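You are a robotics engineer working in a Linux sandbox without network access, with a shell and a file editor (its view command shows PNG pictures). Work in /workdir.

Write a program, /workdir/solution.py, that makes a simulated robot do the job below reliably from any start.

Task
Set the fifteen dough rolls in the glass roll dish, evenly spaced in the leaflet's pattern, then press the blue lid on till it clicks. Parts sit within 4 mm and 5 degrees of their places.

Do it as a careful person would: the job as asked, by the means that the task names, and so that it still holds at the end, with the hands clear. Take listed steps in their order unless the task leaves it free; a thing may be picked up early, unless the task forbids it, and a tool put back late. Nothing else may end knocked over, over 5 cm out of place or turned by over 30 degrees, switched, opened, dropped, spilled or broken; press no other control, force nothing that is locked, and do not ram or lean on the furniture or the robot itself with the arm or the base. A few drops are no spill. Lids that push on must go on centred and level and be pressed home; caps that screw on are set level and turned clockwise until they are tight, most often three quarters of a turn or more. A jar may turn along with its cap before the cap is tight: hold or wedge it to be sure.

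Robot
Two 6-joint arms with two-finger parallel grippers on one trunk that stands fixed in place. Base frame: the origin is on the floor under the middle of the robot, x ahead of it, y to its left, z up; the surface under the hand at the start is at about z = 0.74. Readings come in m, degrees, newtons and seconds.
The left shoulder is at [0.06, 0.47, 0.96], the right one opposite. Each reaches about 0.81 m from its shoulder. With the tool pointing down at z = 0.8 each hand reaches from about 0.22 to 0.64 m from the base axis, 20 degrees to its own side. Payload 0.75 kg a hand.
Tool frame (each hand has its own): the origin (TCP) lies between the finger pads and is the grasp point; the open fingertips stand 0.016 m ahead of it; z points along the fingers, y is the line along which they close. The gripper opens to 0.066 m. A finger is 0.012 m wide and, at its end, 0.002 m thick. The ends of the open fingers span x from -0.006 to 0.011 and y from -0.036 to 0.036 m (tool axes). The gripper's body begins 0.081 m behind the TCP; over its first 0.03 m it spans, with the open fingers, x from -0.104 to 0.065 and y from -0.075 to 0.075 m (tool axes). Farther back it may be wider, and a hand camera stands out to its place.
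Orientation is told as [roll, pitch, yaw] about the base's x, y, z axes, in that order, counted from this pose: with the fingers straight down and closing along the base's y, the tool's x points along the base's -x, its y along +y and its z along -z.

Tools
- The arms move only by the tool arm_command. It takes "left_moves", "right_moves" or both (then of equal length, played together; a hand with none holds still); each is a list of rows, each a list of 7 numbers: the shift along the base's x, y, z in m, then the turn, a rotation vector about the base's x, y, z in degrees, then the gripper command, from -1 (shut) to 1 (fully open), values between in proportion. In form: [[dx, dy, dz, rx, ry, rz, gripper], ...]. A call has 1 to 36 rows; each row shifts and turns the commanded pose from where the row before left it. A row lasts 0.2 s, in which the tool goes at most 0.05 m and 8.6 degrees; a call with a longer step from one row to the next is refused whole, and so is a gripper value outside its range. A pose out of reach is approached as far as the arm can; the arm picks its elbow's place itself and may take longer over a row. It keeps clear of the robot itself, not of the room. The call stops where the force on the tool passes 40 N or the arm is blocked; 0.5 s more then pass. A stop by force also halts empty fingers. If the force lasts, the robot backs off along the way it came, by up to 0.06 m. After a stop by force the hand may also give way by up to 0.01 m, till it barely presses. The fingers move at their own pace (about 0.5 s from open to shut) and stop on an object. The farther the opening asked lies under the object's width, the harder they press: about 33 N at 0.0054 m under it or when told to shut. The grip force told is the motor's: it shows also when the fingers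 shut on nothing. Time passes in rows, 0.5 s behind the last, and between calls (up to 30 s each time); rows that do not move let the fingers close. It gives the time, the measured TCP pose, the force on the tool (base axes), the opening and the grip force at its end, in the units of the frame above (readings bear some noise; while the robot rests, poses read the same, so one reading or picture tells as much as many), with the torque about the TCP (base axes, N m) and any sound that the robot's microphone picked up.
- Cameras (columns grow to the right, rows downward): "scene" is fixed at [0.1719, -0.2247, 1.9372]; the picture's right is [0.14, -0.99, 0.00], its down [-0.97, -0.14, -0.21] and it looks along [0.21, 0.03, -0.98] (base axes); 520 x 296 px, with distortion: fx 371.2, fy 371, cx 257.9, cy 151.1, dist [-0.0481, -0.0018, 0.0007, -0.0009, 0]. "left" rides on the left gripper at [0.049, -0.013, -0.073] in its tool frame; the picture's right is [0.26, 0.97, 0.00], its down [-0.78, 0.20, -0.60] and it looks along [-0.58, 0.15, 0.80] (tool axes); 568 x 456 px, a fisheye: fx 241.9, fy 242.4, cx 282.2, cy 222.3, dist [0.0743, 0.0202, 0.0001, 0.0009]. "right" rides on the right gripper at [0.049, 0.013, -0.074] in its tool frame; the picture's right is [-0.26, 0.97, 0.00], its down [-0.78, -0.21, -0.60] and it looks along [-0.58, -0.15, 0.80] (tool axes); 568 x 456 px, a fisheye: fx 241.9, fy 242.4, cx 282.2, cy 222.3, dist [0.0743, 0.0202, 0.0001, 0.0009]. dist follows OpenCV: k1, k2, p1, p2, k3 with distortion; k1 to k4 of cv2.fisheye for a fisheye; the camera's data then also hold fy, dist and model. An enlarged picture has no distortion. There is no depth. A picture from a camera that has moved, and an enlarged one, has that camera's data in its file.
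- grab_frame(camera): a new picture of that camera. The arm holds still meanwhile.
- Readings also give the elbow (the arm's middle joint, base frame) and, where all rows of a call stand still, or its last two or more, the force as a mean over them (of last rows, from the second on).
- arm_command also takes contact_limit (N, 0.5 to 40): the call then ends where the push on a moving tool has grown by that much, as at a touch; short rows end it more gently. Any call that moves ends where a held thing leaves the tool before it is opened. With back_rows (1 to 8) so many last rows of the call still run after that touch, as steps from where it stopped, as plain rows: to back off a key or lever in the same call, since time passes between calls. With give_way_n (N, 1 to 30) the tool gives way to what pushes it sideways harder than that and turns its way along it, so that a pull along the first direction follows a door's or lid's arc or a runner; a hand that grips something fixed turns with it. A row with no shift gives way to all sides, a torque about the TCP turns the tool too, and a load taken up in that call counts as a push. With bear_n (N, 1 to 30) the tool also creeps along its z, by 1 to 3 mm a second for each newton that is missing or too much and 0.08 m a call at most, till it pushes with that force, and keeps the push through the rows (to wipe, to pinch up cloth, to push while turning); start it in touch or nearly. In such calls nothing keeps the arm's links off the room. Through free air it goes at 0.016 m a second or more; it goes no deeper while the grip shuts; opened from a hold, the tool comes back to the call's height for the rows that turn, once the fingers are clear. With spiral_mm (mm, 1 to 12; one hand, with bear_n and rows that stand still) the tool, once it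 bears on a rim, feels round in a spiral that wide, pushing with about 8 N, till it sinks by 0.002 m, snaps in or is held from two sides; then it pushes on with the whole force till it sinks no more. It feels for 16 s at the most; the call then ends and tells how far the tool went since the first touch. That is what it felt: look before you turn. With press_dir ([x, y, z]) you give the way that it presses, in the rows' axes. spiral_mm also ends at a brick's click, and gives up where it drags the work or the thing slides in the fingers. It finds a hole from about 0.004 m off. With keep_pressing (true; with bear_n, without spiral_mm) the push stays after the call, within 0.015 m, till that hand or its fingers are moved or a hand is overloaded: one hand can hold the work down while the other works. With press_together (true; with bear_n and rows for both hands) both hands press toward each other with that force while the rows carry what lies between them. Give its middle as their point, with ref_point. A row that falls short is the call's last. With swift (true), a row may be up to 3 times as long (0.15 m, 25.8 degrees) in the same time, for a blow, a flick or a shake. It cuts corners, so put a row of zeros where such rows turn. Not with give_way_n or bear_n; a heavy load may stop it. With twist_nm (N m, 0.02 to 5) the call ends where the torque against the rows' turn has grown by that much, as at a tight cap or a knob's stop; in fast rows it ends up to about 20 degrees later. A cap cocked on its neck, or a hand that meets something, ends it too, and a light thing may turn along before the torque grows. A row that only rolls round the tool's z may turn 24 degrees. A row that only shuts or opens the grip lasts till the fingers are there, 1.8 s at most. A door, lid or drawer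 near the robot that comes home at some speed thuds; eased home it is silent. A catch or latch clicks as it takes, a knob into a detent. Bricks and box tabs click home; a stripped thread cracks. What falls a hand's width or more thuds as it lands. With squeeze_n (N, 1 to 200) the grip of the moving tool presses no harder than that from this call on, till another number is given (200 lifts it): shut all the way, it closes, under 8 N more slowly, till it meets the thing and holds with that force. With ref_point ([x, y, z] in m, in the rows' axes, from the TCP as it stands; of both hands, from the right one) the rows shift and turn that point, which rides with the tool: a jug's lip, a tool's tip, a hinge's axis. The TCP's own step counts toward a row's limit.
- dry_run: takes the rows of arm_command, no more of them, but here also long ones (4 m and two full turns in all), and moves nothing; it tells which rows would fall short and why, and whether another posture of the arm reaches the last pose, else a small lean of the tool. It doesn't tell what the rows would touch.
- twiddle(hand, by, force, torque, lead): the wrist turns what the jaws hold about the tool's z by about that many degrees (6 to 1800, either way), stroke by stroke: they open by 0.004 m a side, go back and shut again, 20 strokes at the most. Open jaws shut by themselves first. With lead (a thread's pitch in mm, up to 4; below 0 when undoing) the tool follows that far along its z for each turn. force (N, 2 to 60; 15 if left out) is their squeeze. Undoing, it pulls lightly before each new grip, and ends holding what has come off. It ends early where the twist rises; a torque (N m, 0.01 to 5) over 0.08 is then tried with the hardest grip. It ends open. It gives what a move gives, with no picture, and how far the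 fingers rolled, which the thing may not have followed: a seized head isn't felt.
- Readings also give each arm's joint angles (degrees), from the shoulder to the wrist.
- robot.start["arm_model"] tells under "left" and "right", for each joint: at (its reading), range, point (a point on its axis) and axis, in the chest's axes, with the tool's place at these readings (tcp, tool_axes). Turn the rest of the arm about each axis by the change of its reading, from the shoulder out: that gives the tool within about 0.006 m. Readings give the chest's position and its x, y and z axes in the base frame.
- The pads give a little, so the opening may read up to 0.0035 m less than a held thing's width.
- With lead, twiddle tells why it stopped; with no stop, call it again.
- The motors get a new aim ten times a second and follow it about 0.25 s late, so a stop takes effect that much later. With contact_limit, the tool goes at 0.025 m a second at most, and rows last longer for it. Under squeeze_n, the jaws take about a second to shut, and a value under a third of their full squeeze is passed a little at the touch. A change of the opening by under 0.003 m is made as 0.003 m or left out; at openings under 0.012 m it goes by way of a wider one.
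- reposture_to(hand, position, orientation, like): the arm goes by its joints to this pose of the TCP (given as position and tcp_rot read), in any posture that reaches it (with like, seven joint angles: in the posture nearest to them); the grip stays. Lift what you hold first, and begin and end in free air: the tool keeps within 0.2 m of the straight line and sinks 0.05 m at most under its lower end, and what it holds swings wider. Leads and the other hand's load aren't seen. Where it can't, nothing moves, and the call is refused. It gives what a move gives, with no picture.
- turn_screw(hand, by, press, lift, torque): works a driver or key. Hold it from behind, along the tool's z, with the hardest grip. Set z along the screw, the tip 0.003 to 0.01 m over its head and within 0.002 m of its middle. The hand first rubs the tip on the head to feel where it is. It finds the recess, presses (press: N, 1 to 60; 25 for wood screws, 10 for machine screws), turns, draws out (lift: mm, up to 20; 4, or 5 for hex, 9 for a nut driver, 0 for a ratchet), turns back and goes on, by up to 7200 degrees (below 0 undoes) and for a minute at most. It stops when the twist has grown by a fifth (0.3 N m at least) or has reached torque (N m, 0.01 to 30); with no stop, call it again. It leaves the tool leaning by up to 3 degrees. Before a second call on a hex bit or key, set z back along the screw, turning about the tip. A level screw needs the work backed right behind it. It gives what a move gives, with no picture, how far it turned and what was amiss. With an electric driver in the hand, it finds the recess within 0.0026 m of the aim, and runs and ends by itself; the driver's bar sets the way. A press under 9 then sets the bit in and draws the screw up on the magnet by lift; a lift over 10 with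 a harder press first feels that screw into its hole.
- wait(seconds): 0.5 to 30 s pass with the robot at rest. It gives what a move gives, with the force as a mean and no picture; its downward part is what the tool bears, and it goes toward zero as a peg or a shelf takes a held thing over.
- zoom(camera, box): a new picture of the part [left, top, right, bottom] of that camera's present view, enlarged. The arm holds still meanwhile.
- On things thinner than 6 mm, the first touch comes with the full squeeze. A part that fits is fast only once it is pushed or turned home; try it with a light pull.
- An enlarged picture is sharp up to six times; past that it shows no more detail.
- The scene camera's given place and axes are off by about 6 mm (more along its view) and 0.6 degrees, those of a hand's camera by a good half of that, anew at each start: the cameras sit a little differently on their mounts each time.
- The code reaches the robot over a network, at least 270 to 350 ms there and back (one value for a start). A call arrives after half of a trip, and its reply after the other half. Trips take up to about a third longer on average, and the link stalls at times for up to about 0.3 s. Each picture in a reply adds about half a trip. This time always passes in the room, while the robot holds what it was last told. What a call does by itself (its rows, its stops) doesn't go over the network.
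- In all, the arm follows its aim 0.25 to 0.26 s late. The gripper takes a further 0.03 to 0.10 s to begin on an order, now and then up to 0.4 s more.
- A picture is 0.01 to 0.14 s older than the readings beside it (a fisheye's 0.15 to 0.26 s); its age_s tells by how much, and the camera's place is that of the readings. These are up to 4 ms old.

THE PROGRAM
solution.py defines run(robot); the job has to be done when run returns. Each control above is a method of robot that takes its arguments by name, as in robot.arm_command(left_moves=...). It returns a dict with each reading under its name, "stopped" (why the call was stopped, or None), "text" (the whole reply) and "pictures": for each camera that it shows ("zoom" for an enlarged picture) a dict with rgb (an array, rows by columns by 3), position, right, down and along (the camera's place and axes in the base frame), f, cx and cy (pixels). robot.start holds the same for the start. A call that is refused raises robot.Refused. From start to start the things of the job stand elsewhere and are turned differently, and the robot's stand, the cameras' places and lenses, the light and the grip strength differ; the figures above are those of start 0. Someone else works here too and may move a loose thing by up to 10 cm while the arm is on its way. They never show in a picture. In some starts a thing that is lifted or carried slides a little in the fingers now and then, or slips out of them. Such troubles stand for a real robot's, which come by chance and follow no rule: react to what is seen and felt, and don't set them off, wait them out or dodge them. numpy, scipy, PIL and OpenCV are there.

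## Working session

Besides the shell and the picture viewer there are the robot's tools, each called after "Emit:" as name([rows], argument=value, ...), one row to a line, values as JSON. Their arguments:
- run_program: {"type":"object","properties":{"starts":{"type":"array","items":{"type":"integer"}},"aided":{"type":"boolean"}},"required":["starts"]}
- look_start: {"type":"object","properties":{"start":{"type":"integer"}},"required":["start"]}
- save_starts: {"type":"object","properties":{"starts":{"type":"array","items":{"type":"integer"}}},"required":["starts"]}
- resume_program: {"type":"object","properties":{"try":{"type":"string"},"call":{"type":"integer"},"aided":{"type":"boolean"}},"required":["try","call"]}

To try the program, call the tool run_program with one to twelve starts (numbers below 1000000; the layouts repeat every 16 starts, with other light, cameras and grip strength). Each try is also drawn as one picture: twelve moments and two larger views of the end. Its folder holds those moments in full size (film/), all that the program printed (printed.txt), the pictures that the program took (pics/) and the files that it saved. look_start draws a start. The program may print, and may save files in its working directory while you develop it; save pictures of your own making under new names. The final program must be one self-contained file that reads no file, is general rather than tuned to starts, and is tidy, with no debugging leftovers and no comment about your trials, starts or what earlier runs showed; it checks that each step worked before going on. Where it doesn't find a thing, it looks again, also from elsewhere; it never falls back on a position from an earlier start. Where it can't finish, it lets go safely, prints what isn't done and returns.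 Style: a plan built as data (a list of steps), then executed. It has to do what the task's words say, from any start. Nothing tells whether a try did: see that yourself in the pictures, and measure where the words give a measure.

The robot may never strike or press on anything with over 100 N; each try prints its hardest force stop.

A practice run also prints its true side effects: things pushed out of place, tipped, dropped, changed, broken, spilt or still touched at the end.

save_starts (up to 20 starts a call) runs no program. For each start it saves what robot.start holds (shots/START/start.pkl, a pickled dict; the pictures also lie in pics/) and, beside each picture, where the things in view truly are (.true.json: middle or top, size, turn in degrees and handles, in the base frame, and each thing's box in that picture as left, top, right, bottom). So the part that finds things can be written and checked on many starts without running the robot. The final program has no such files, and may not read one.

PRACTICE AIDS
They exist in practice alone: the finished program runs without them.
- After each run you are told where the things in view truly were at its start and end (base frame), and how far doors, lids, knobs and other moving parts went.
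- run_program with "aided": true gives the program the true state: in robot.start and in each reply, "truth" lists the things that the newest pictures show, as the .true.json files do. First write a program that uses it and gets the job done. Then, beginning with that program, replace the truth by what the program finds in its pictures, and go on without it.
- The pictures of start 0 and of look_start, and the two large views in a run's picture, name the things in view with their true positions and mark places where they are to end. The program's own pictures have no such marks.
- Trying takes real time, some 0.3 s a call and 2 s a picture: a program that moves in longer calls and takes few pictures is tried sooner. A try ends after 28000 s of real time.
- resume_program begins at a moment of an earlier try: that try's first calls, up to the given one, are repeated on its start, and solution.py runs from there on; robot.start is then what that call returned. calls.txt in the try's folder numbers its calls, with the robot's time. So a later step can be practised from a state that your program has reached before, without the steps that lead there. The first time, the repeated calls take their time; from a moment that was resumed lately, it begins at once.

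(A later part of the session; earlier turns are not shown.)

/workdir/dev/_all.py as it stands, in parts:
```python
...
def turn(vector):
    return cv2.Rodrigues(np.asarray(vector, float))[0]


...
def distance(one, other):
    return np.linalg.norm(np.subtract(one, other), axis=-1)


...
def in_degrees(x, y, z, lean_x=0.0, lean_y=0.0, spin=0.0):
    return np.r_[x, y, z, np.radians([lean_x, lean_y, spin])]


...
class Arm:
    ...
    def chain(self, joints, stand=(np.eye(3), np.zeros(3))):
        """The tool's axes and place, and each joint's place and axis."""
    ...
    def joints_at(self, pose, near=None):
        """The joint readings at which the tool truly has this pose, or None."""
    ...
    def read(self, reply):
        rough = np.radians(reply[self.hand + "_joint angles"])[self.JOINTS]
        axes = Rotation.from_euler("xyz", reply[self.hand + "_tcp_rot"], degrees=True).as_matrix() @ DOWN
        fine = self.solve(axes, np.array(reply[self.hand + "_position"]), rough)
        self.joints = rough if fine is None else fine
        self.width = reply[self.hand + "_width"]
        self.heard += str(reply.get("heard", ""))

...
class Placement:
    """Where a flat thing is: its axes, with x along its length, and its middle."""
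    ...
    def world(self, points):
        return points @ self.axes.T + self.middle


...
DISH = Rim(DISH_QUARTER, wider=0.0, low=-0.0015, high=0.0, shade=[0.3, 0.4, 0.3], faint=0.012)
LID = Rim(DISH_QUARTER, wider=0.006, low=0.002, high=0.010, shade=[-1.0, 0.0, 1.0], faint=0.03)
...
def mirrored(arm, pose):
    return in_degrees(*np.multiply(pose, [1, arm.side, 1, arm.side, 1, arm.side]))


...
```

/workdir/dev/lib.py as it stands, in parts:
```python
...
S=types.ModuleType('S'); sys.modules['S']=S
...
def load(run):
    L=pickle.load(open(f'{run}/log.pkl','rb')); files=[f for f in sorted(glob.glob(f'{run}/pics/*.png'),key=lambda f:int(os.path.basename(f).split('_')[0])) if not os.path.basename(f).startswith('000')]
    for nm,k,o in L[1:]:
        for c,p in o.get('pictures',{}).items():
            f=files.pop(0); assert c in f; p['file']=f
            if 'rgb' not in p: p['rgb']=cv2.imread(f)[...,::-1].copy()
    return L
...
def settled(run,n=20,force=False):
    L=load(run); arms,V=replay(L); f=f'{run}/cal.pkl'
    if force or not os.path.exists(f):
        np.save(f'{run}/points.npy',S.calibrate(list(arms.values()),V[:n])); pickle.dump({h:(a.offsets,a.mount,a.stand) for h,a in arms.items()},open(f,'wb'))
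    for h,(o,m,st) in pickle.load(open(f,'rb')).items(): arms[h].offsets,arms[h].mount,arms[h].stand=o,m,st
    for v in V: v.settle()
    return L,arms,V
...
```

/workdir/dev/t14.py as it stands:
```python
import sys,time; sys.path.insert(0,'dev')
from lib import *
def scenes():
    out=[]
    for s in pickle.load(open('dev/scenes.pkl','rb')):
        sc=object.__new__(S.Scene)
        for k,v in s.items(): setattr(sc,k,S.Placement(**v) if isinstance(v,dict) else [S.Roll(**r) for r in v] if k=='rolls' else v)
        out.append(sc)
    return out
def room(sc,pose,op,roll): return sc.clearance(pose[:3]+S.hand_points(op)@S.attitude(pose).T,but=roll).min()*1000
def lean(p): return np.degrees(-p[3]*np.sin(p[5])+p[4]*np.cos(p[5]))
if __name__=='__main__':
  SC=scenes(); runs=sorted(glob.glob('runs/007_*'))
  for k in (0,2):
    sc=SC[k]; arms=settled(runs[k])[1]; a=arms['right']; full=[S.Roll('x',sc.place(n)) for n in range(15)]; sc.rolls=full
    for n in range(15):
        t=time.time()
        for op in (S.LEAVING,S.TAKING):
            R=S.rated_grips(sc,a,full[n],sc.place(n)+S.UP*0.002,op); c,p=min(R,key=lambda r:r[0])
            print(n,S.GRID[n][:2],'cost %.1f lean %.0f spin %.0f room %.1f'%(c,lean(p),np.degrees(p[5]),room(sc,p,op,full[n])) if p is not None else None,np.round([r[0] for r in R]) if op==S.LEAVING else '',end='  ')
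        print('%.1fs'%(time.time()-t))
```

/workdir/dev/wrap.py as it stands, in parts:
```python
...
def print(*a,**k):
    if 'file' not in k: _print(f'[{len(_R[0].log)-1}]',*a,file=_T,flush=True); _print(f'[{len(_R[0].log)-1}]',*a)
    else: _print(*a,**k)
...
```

```bash
cd /workdir; cat dev/e2.py dev/e3.py dev/e4.py; python3 - <<'E'
import json
print(open('shots/0/pics/000_scene.true.json').read()[:2500])
E
```

```text
SWEEP = [(0.34, 0.20, 1.00, 0, 20, 0), (0.30, 0.30, 0.93, -20, -15, -30), (0.43, 0.28, 0.95, -15, 0, -55), (0.47, 0.22, 0.98, 10, -18, 10),
         (0.44, 0.12, 0.91, -10, -15, -20), (0.33, 0.08, 0.94, 15, 0, 35), (0.36, 0.12, 0.97, -15, 10, -90), (0.31, 0.15, 0.96, 0, 8, -130),(0.40, 0.34, 1.0, -5, 18, -15)]
def run(robot):
    left,right=arms=[Arm(robot,h) for h in('left','right')]
    def mir(a,p):
        s=np.sign(a.shoulder[1]); return in_degrees(*(np.array(p)*[1,s,1,s,1,s]))
    park=(0.32,0.5,1.0,0,0,0); views=[]
    right.move(mir(right,park))
    for a in (left,right):
        for p in SWEEP:
            a.move(mir(a,p),rest=2); views.append(a.look())
        if a is right:
            for p in [(0.44,0.6,1.02,0,15,15),(0.44,0.68,1.0,0,10,-60)]: a.move(mir(a,p),rest=2); views.append(a.look())
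        else: a.move(mir(a,park))
    X,n,g=calibrate(arms,views)
    a=right
    T=robot.start['truth']; D=[t for t in T if t['name']=='glass roll dish'][0]; Ld=[t for t in T if 'lid' in t['name']][0]
    def st(tag,o=None):
        R,p=a.tool(); l=[t for t in robot.truth if 'lid' in t['name']]; d=[t for t in robot.truth if 'glass' in t['name']]
        print(tag,p.round(4),np.degrees(turn_vector(R@attitude(a.pose).T)).round(1),'F',a.force,'w',a.width,[(t['centre'],t['yaw'],t['tilt'],t['foot_top_z']) for t in l+d])
    g=np.r_[Ld['centre'][:2],0.790,0,0,np.radians(Ld['yaw'])]
    a.opening=0.05
    a.move(shifted(g,UP*0.12)); a.move(shifted(g,UP*0.12)); a.look(); st('hover')
    a.move(shifted(g,UP*0.05)); a.look()
    a.move(shifted(g,UP*0.005),pace=0.01); a.move(g); a.trim(g[:3]); a.look(); st('down')
    a.set_fingers(0.0,squeeze_n=20); a.look(); st('shut')
    a.move(shifted(g,UP*0.03),pace=0.008); a.look(); st('lift')
    a.move(shifted(g,UP*0.11),pace=0.015); a.look(); st('lift')
    t=np.r_[D['centre'][:2],0.85,0,0,np.radians(D['yaw']+180)]
    a.move(shifted(t,UP*0.05),pace=0.015); a.move(shifted(t,UP*0.05)); a.look(); st('over')
    a.move(shifted(t,UP*0.012),pace=0.008); a.move(shifted(t,UP*0.008));a.trim(t[:3]+UP*0.008); a.look(); st('near')
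    for dz in (0.003,-0.002,-0.006,-0.010,-0.014):
        a.move(shifted(t,UP*dz),rest=3); a.look(); st(f'dz{dz}')
    for f in (8,16,24,30):
        o=a.send([a.order]*10,bear_n=f); a.look(); st(f'bear{f}')
        if 'click' in o['text']: break
    a.set_fingers(0.045); a.pose[:3]=a.tool()[1]; a.move(shifted(a.pose,UP*0.12)); a.look(); st('free')
    for p in [(0.34,0.25,1.02,0,20,0),(0.33,0.33,0.93,0,-10,-60)]: a.move(mir(a,p),rest=2); a.look()

SWEEP = [(0.34, 0.20, 1.00, 0, 20, 0), (0.30, 0.30, 0.93, -20, -15, -30), (0.43, 0.28, 0.95, -15, 0, -55), (0.47, 0.22, 0.98, 10, -18, 10),
         (0.44, 0.12, 0.91, -10, -15, -20), (0.33, 0.08, 0.94, 15, 0, 35), (0.36, 0.12, 0.97, -15, 10, -90), (0.31, 0.15, 0.96, 0, 8, -130),(0.40, 0.34, 1.0, -5, 18, -15)]
def run(robot):
    left,right=arms=[Arm(robot,h) for h in('left','right')]
    def mir(a,p):
        s=np.sign(a.shoulder[1]); return in_degrees(*(np.array(p)*[1,s,1,s,1,s]))
    park=(0.32,0.5,1.0,0,0,0); views=[]
    right.move(mir(right,park))
    for a in (left,right):
        for p in SWEEP:
            a.move(mir(a,p),rest=2); views.append(a.look())
        if a is right:
            for p in [(0.44,0.6,1.02,0,15,15),(0.44,0.68,1.0,0,10,-60)]: a.move(mir(a,p),rest=2); views.append(a.look())
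        else: a.move(mir(a,park))
    X,n,g=calibrate(arms,views)
    D=[t for t in robot.start['truth'] if t['name']=='glass roll dish'][0]['centre']
    for p in [(D[0]+0.03,D[1],0.99,0,20,0),(D[0]+0.04,D[1]-0.05,0.86,0,0,45),(D[0]-0.05,D[1]+0.1,0.86,0,10,-45),(0.40,D[1],0.93,0,-20,0)]:
        try: right.move(in_degrees(*p),rest=2); right.look()
        except Trouble: print('skip',p)

def run(robot):
    job=Job(robot); job.survey(); sc=job.scene; global ROLL_GRIP
    def tr(c):
        t=min([t for t in robot.truth if 'dough' in t['name']],key=lambda t:distance(t['centre'],c)); return t['name'][:5],t['centre'],t['tilt'],t['size']
    print([(r.kind,r.centre.round(3)) for r in sc.rolls if not sc.upright(r)])
    a=job.left
    ok=[r for r in sorted(sc.rolls,key=lambda r:distance(r.centre,a.shoulder)) if sc.upright(r)]
    # squeeze test, in place
    for r,f in zip(ok,(1,2,3,5,8,14)):
        g=min(rated_grips(sc,a,r,r.centre,TAKING),key=lambda x:x[0])[1]; ROLL_GRIP=f
        try:
            job.take(a,r,g); o=[x for x in robot.log if 'squeeze_n' in x[1]][-1][2]; c=r.centre.copy()
            print('squeeze',f,r.kind,c.round(3),o['left_width'],o['left_gripper_force'],robot.log[-1][2]['left_width'],robot.log[-1][2]['left_gripper_force'])
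            job.leave(a,r,g,lambda:c,0.001); a.look(); print('   ',tr(c))
        except Trouble as t: print('squeeze',f,t); a.set_fingers(TAKING); a.move(shifted(a.pose(),UP*0.06))
    ROLL_GRIP=2
    for r,(i,j) in zip(ok[:4],((2,8),(1,10),(0,11),(0,12))):
        G=rated_grips(sc,a,r,r.centre,TAKING); c=r.centre+UP*0.008
        if G[i][1] is None: print('no grip',i); continue
        g=G[i][1]; spin=g[5]; h=np.r_[g[:3],-LEANS[j]*np.sin(spin),LEANS[j]*np.cos(spin),spin]; H=rated_grips(sc,a,r,c,LEAVING)[j][1]
        if H is None: print('no leave',j); continue
        try:
            job.take(a,r,g); job.leave(a,r,H,lambda:c,0.001); a.look(); print('turned',np.degrees(LEANS[j]-LEANS[i]).round(),c.round(3),tr(c)); robot.wait(seconds=5); a.look(); print('   later',tr(c))
        except Trouble as t: print('turn',t); a.set_fingers(TAKING); a.move(shifted(a.pose(),UP*0.06))
    job.park(a)
{"time_s": 0.0, "things": [{"name": "glass roll dish", "centre": [0.353, -0.263, 0.767], "size": [0.394, 0.238, 0.055], "yaw": -91.0, "tilt": 0, "foot_top_z": [0.74, 0.795], "box": [215, 128, 343, 217]}, {"name": "rye dough roll", "centre": [0.462, 0.161, 0.77], "size": [0.044, 0.044, 0.036], "yaw": 60.0, "tilt": 0, "foot_top_z": [0.752, 0.788], "box": [148, 115, 162, 128]}, {"name": "white dough roll", "centre": [0.258, -0.015, 0.77], "size": [0.044, 0.044, 0.036], "yaw": 129.0, "tilt": 0, "foot_top_z": [0.752, 0.788], "box": [190, 183, 203, 198]}, {"name": "poppy seed dough roll", "centre": [0.535, 0.167, 0.77], "size": [0.044, 0.044, 0.036], "yaw": 90.0, "tilt": 0, "foot_top_z": [0.752, 0.788], "box": [151, 93, 164, 107]}, {"name": "white dough roll", "centre": [0.509, 0.249, 0.758], "size": [0.044, 0.044, 0.036], "yaw": -139.0, "tilt": 0, "foot_top_z": [0.74, 0.776]}, {"name": "rye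 dough roll", "centre": [0.25, 0.096, 0.77], "size": [0.044, 0.044, 0.036], "yaw": 77.0, "tilt": 0, "foot_top_z": [0.752, 0.788], "box": [154, 181, 169, 195]}, {"name": "white dough roll", "centre": [0.541, -0.176, 0.758], "size": [0.044, 0.044, 0.036], "yaw": 112.0, "tilt": 0, "foot_top_z": [0.74, 0.776], "box": [254, 107, 266, 120]}, {"name": "poppy seed dough roll", "centre": [0.436, 0.07, 0.77], "size": [0.044, 0.044, 0.036], "yaw": 97.0, "tilt": 0, "foot_top_z": [0.752, 0.788], "box": [174, 126, 187, 139]}, {"name": "rye dough roll", "centre": [0.269, 0.236, 0.758], "size": [0.044, 0.044, 0.036], "yaw": -99.0, "tilt": 0, "foot_top_z": [0.74, 0.776], "box": [114, 169, 128, 183]}, {"name": "poppy seed dough roll", "centre": [0.622, 0.094, 0.758], "size": [0.044, 0.044, 0.036], "yaw": -128.0, "tilt": 0, "foot_top_z": [0.74, 0.776], "box": [178, 73, 192, 87]}, {"name": "white dough roll", "centre": [0.453, -0.014, 0.77], "size": [0.044, 0.044, 0.036], "yaw": 158.0, "tilt": 0, "foot_top_z": [0.752, 0.788], "box": [200, 125, 214, 136]}, {"name": "rye dough roll", "centre": [0.333, 0.004, 0.77], "size": [0.044, 0.044, 0.036], "yaw": 0.0, "tilt": 0, "foot_top_z": [0.752, 0.788], "box": [188, 160, 202, 173]}, {"name": "white dough roll", "centre": [0.427, 0.233, 0.758], "size": [0.044, 0.044, 0.036], "yaw": -89.0, "tilt": 0, "foot_top_z": [0.74, 0.776]}, {"name": "poppy seed dough roll", "centre": [0.338, 0.255, 0.758], "size": [0.044, 0.044, 0.036], "yaw": -2.0, "tilt": 0, "foot_top_z": [0.74, 0.776]}, {"name": "white dough roll", "centre": [0.529, 0.065, 0.77], "size": [0.044, 
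```

View /workdir/start0/pics/000_scene.png

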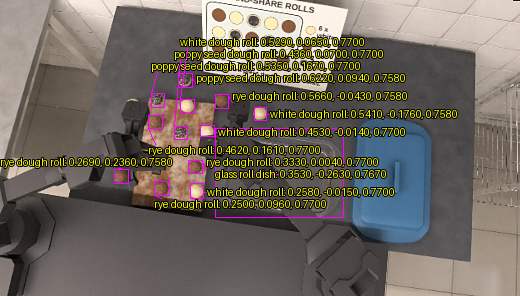

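```bash
cd /workdir; cat > dev/t18.py <<'E'
import sys,json; sys.path.insert(0,'dev')
from lib import *
for k in range(16):
    T=json.load(open(f'shots/{k}/pics/000_scene.true.json'))['things']; D=[t for t in T if 'glass' in t['name']][0]; Ld=[t for t in T if 'lid' in t['name']][0]
    P=S.Placement(S.turn(S.UP*np.radians(Ld['yaw'])),np.array(Ld['centre'])); Q=S.Placement(S.turn(S.UP*np.radians(D['yaw'])),np.array(D['centre']))
    a=P.world(S.LID.points); b=Q.world(S.DISH.points); c=Q.world(S.LID.points)
    print(k,'dish',D['centre'][:2],D['yaw'],'lid',Ld['centre'][:2],Ld['yaw'],'lid minx %.3f'%a[:,0].min(),'on dish x %.3f..%.3f'%(c[:,0].min(),c[:,0].max()),'gap %.3f'%S.distance(a[:,None,:2],b[None,:,:2]).min(),[t['name'] for t in T if 'dough' not in t['name']][2:])
L,arms,V=settled('runs/007_start32')
for h,spin in (('left',0),('left',90),('right',0),('right',90)):
    a=arms[h]; P=[S.mirrored(a,p) for p in (S.PARK,(0.39,0.15,0.95,0,0,spin),(0.39,0.09,0.93,-90,0,spin),(0.39,0.0,0.93,-90,0,spin))]; j=a.joints_at(P[0]); out=[]
    for p,q in zip(P,P[1:]):
        for t in np.linspace(0,1,21): j=a.joints_at(p+(q-p)*t,j); out.append(np.degrees(j))
    out=np.array(out); print(h,spin,out.min(0).round(),out.max(0).round(),out[-1].round(),np.abs(np.diff(out,axis=0)).max(0).round())
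    _,now,o,ax=a.chain(j); lv=np.cross(ax,now-o); print('   det',[round(abs(np.linalg.det(lv[list(t)])),3) for t in ((0,1,4),(0,1,2),(0,1,3),(0,3,4),(0,2,4))])
a=arms['right']
for p in [(0.37,-0.25,0.77,0,0,0),(0.3,-0.45,0.77,0,0,0),(0.5,-0.1,0.77,0,-35,30),(0.25,-0.3,0.77,0,30,0),(0.25,-0.3,0.77,30,0,90),(0.45,-0.1,0.77,30,0,90)]:
    j=a.joints_at(S.in_degrees(*p)); _,now,o,ax=a.chain(j); lv=np.cross(ax,now-o); print(p,np.degrees(j).round(),'det',[round(abs(np.linalg.det(lv[list(t)])),3) for t in ((0,1,4),(0,1,2))])
E
python3 dev/t18.py
```

```text
Traceback (most recent call last):
  File "/workdir/dev/t18.py", line 4, in <module>
    T=json.load(open(f'shots/{k}/pics/000_scene.true.json'))['things']; D=[t for t in T if 'glass' in t['name']][0]; Ld=[t for t in T if 'lid' in t['name']][0]
                                                                                                                        ~~~~~~~~~~~~~~~~~~~~~~~~~~~~~~~~~~~~^^^
IndexError: list index out of range
```

```bash
cd /workdir; python3 - <<'E'
import re
s=open('dev/t18.py').read()
s=s.replace("""    T=json.load(open(f'shots/{k}/pics/000_scene.true.json'))['things']; D=""","""    T=[t for f in glob.glob(f'shots/{k}/pics/*.true.json') for t in json.load(open(f))['things']]
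    if not any('lid' in t['name'] for t in T): print(k,'lid not in view'); continue
    D=""").replace(""",[t['name'] for t in T if 'dough' not in t['name']][2:])""",")")
open('dev/t18.py','w').write(s)
E
python3 dev/t18.py
```

```text
0 lid not in view
1 lid not in view
2 lid not in view
3 dish [0.357, -0.246] -89.0 lid [0.46, -0.645] -1.0 lid minx 0.257 on dish x 0.230..0.484 gap 0.076
4 lid not in view
5 lid not in view
6 lid not in view
7 lid not in view
8 lid not in view
9 lid not in view
10 lid not in view
11 lid not in view
12 lid not in view
13 lid not in view
14 lid not in view
15 lid not in view
left 0 [ -8. -17.  81.   4.  47. -60.] [ 43.  38. 120. 126.  77.  44.] [ 38.  38. 101. 126.  66. -57.] [4. 3. 4. 8. 5. 8.]
   det [np.float64(0.022), np.float64(0.066), np.float64(0.025), np.float64(0.011), np.float64(0.033)]
left 90 [ -8. -17.  81.   4.  46.  -7.] [ 43.  38. 120. 126.  77. 134.] [ 38.  38. 101. 126.  66.  33.] [4. 3. 4. 8. 5. 8.]
   det [np.float64(0.022), np.float64(0.066), np.float64(0.025), np.float64(0.011), np.float64(0.033)]
right 0 [ -5. -16.  81.  -3.  46. -59.] [ 45.  39. 119. 119.  77.  44.] [ 40.  39. 101. 119.  65. -56.] [4. 3. 4. 8. 5. 8.]
   det [np.float64(0.023), np.float64(0.064), np.float64(0.027), np.float64(0.012), np.float64(0.033)]
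right 90 [ -5. -16.  81.  -3.  46.  -6.] [ 45.  39. 119. 119.  77. 134.] [ 40.  39. 101. 119.  65.  34.] [4. 3. 4. 8. 5. 8.]
   det [np.float64(0.023), np.float64(0.064), np.float64(0.027), np.float64(0.012), np.float64(0.033)]
(0.37, -0.25, 0.77, 0, 0, 0) [ 36.  27. 113.  -3.  39.  35.] det [np.float64(0.029), np.float64(0.049)]
(0.3, -0.45, 0.77, 0, 0, 0) [  6.  12. 144.  -3.  24.   5.] det [np.float64(0.012), np.float64(0.023)]
(0.5, -0.1, 0.77, 0, -35, 30) [ 50.  47.  82. -50.  35.  54.] det [np.float64(0.044), np.float64(0.081)]
(0.25, -0.3, 0.77, 0, 30, 0) [ 31.  27. 123.  14.  57.  18.] det [np.float64(0.015), np.float64(0.024)]
(0.25, -0.3, 0.77, 30, 0, 90) [  21.   15.  152.   83.   27. -152.] det [np.float64(0.002), np.float64(0.021)]
(0.45, -0.1, 0.77, 30, 0, 90) [ 36.  43.  88.  38.  38. -85.] det [np.float64(0.044), np.float64(0.076)]
```

```bash
cd /workdir; cat > dev/t19.py <<'E'
import sys; sys.path.insert(0,'dev')
from t14 import *
for sc,run in zip(scenes(),sorted(glob.glob('runs/007_*'))):
    a=sc.lid.world(S.LID.points); b=sc.dish.world(S.DISH.points); c=sc.dish.world(S.LID.points)
    print(int(run[-2:])%16,'dish',sc.dish.middle[:2].round(3),round(np.degrees(sc.dish.yaw)),'lid',sc.lid.middle.round(3),round(np.degrees(sc.lid.yaw)),'lid minx %.3f'%a[:,0].min(),'on dish x %.3f..%.3f'%(c[:,0].min(),c[:,0].max()),'gap %.3f'%S.distance(a[:,None,:2],b[None,:,:2]).min(),'board',sc.board.middle[:2].round(2),round(np.degrees(sc.board.yaw)),'leaf',sc.leaflet.middle.round(2))
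E
python3 dev/t19.py
```

```text
0 dish [ 0.349 -0.263] 89 lid [ 0.382 -0.629  0.74 ] 2 lid minx 0.179 on dish x 0.221..0.476 gap 0.046 board [0.37 0.08] 2 leaf [ 0.74 -0.12  0.88]
1 dish [ 0.337 -0.211] 92 lid [ 0.459 -0.566  0.737] 179 lid minx 0.256 on dish x 0.208..0.465 gap 0.031 board [0.35 0.15] 179 leaf [ 0.71 -0.1   0.88]
2 dish [ 0.368 -0.364] 88 lid [ 0.418 -0.729  0.734] 179 lid minx 0.215 on dish x 0.239..0.496 gap 0.043 board [ 0.39 -0.01] 0 leaf [ 0.74 -0.32  0.88]
5 dish [ 0.408 -0.209] 91 lid [ 0.476 -0.569  0.739] 0 lid minx 0.273 on dish x 0.281..0.536 gap 0.038 board [0.43 0.14] 179 leaf [ 0.79 -0.23  0.88]
6 dish [ 0.326 -0.301] 94 lid [ 0.461 -0.729  0.737] 26 lid minx 0.255 on dish x 0.193..0.459 gap 0.118 board [0.38 0.04] 0 leaf [ 0.7  -0.19  0.88]
7 dish [ 0.36  -0.247] 90 lid [ 0.393 -0.624  0.737] 175 lid minx 0.190 on dish x 0.235..0.486 gap 0.051 board [0.38 0.09] 0 leaf [ 0.73 -0.2   0.88]
8 dish [ 0.351 -0.362] 88 lid [ 0.394 -0.728  0.74 ] 177 lid minx 0.192 on dish x 0.221..0.481 gap 0.041 board [ 0.38 -0.01] 0 leaf [ 0.73 -0.34  0.88]
9 dish [ 0.379 -0.147] 90 lid [ 0.442 -0.537  0.739] 164 lid minx 0.237 on dish x 0.253..0.505 gap 0.038 board [0.39 0.19] 1 leaf [0.71 0.01 0.88]
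10 dish [ 0.367 -0.198] 88 lid [ 0.387 -0.575  0.739] 1 lid minx 0.185 on dish x 0.238..0.496 gap 0.055 board [0.38 0.14] 0 leaf [ 0.71 -0.13  0.88]
11 dish [ 0.338 -0.244] 85 lid [ 0.48  -0.668  0.74 ] 10 lid minx 0.276 on dish x 0.202..0.474 gap 0.118 board [0.38 0.09] 0 leaf [ 0.71 -0.09  0.88]
12 dish [ 0.328 -0.153] 88 lid [ 0.423 -0.535  0.738] 178 lid minx 0.220 on dish x 0.200..0.457 gap 0.057 board [0.37 0.19] 1 leaf [ 0.71 -0.11  0.88]
13 dish [ 0.328 -0.2  ] 90 lid [ 0.299 -0.626  0.737] 90 lid minx 0.173 on dish x 0.203..0.453 gap 0.027 board [0.33 0.14] 0 leaf [ 0.66 -0.19  0.88]
```

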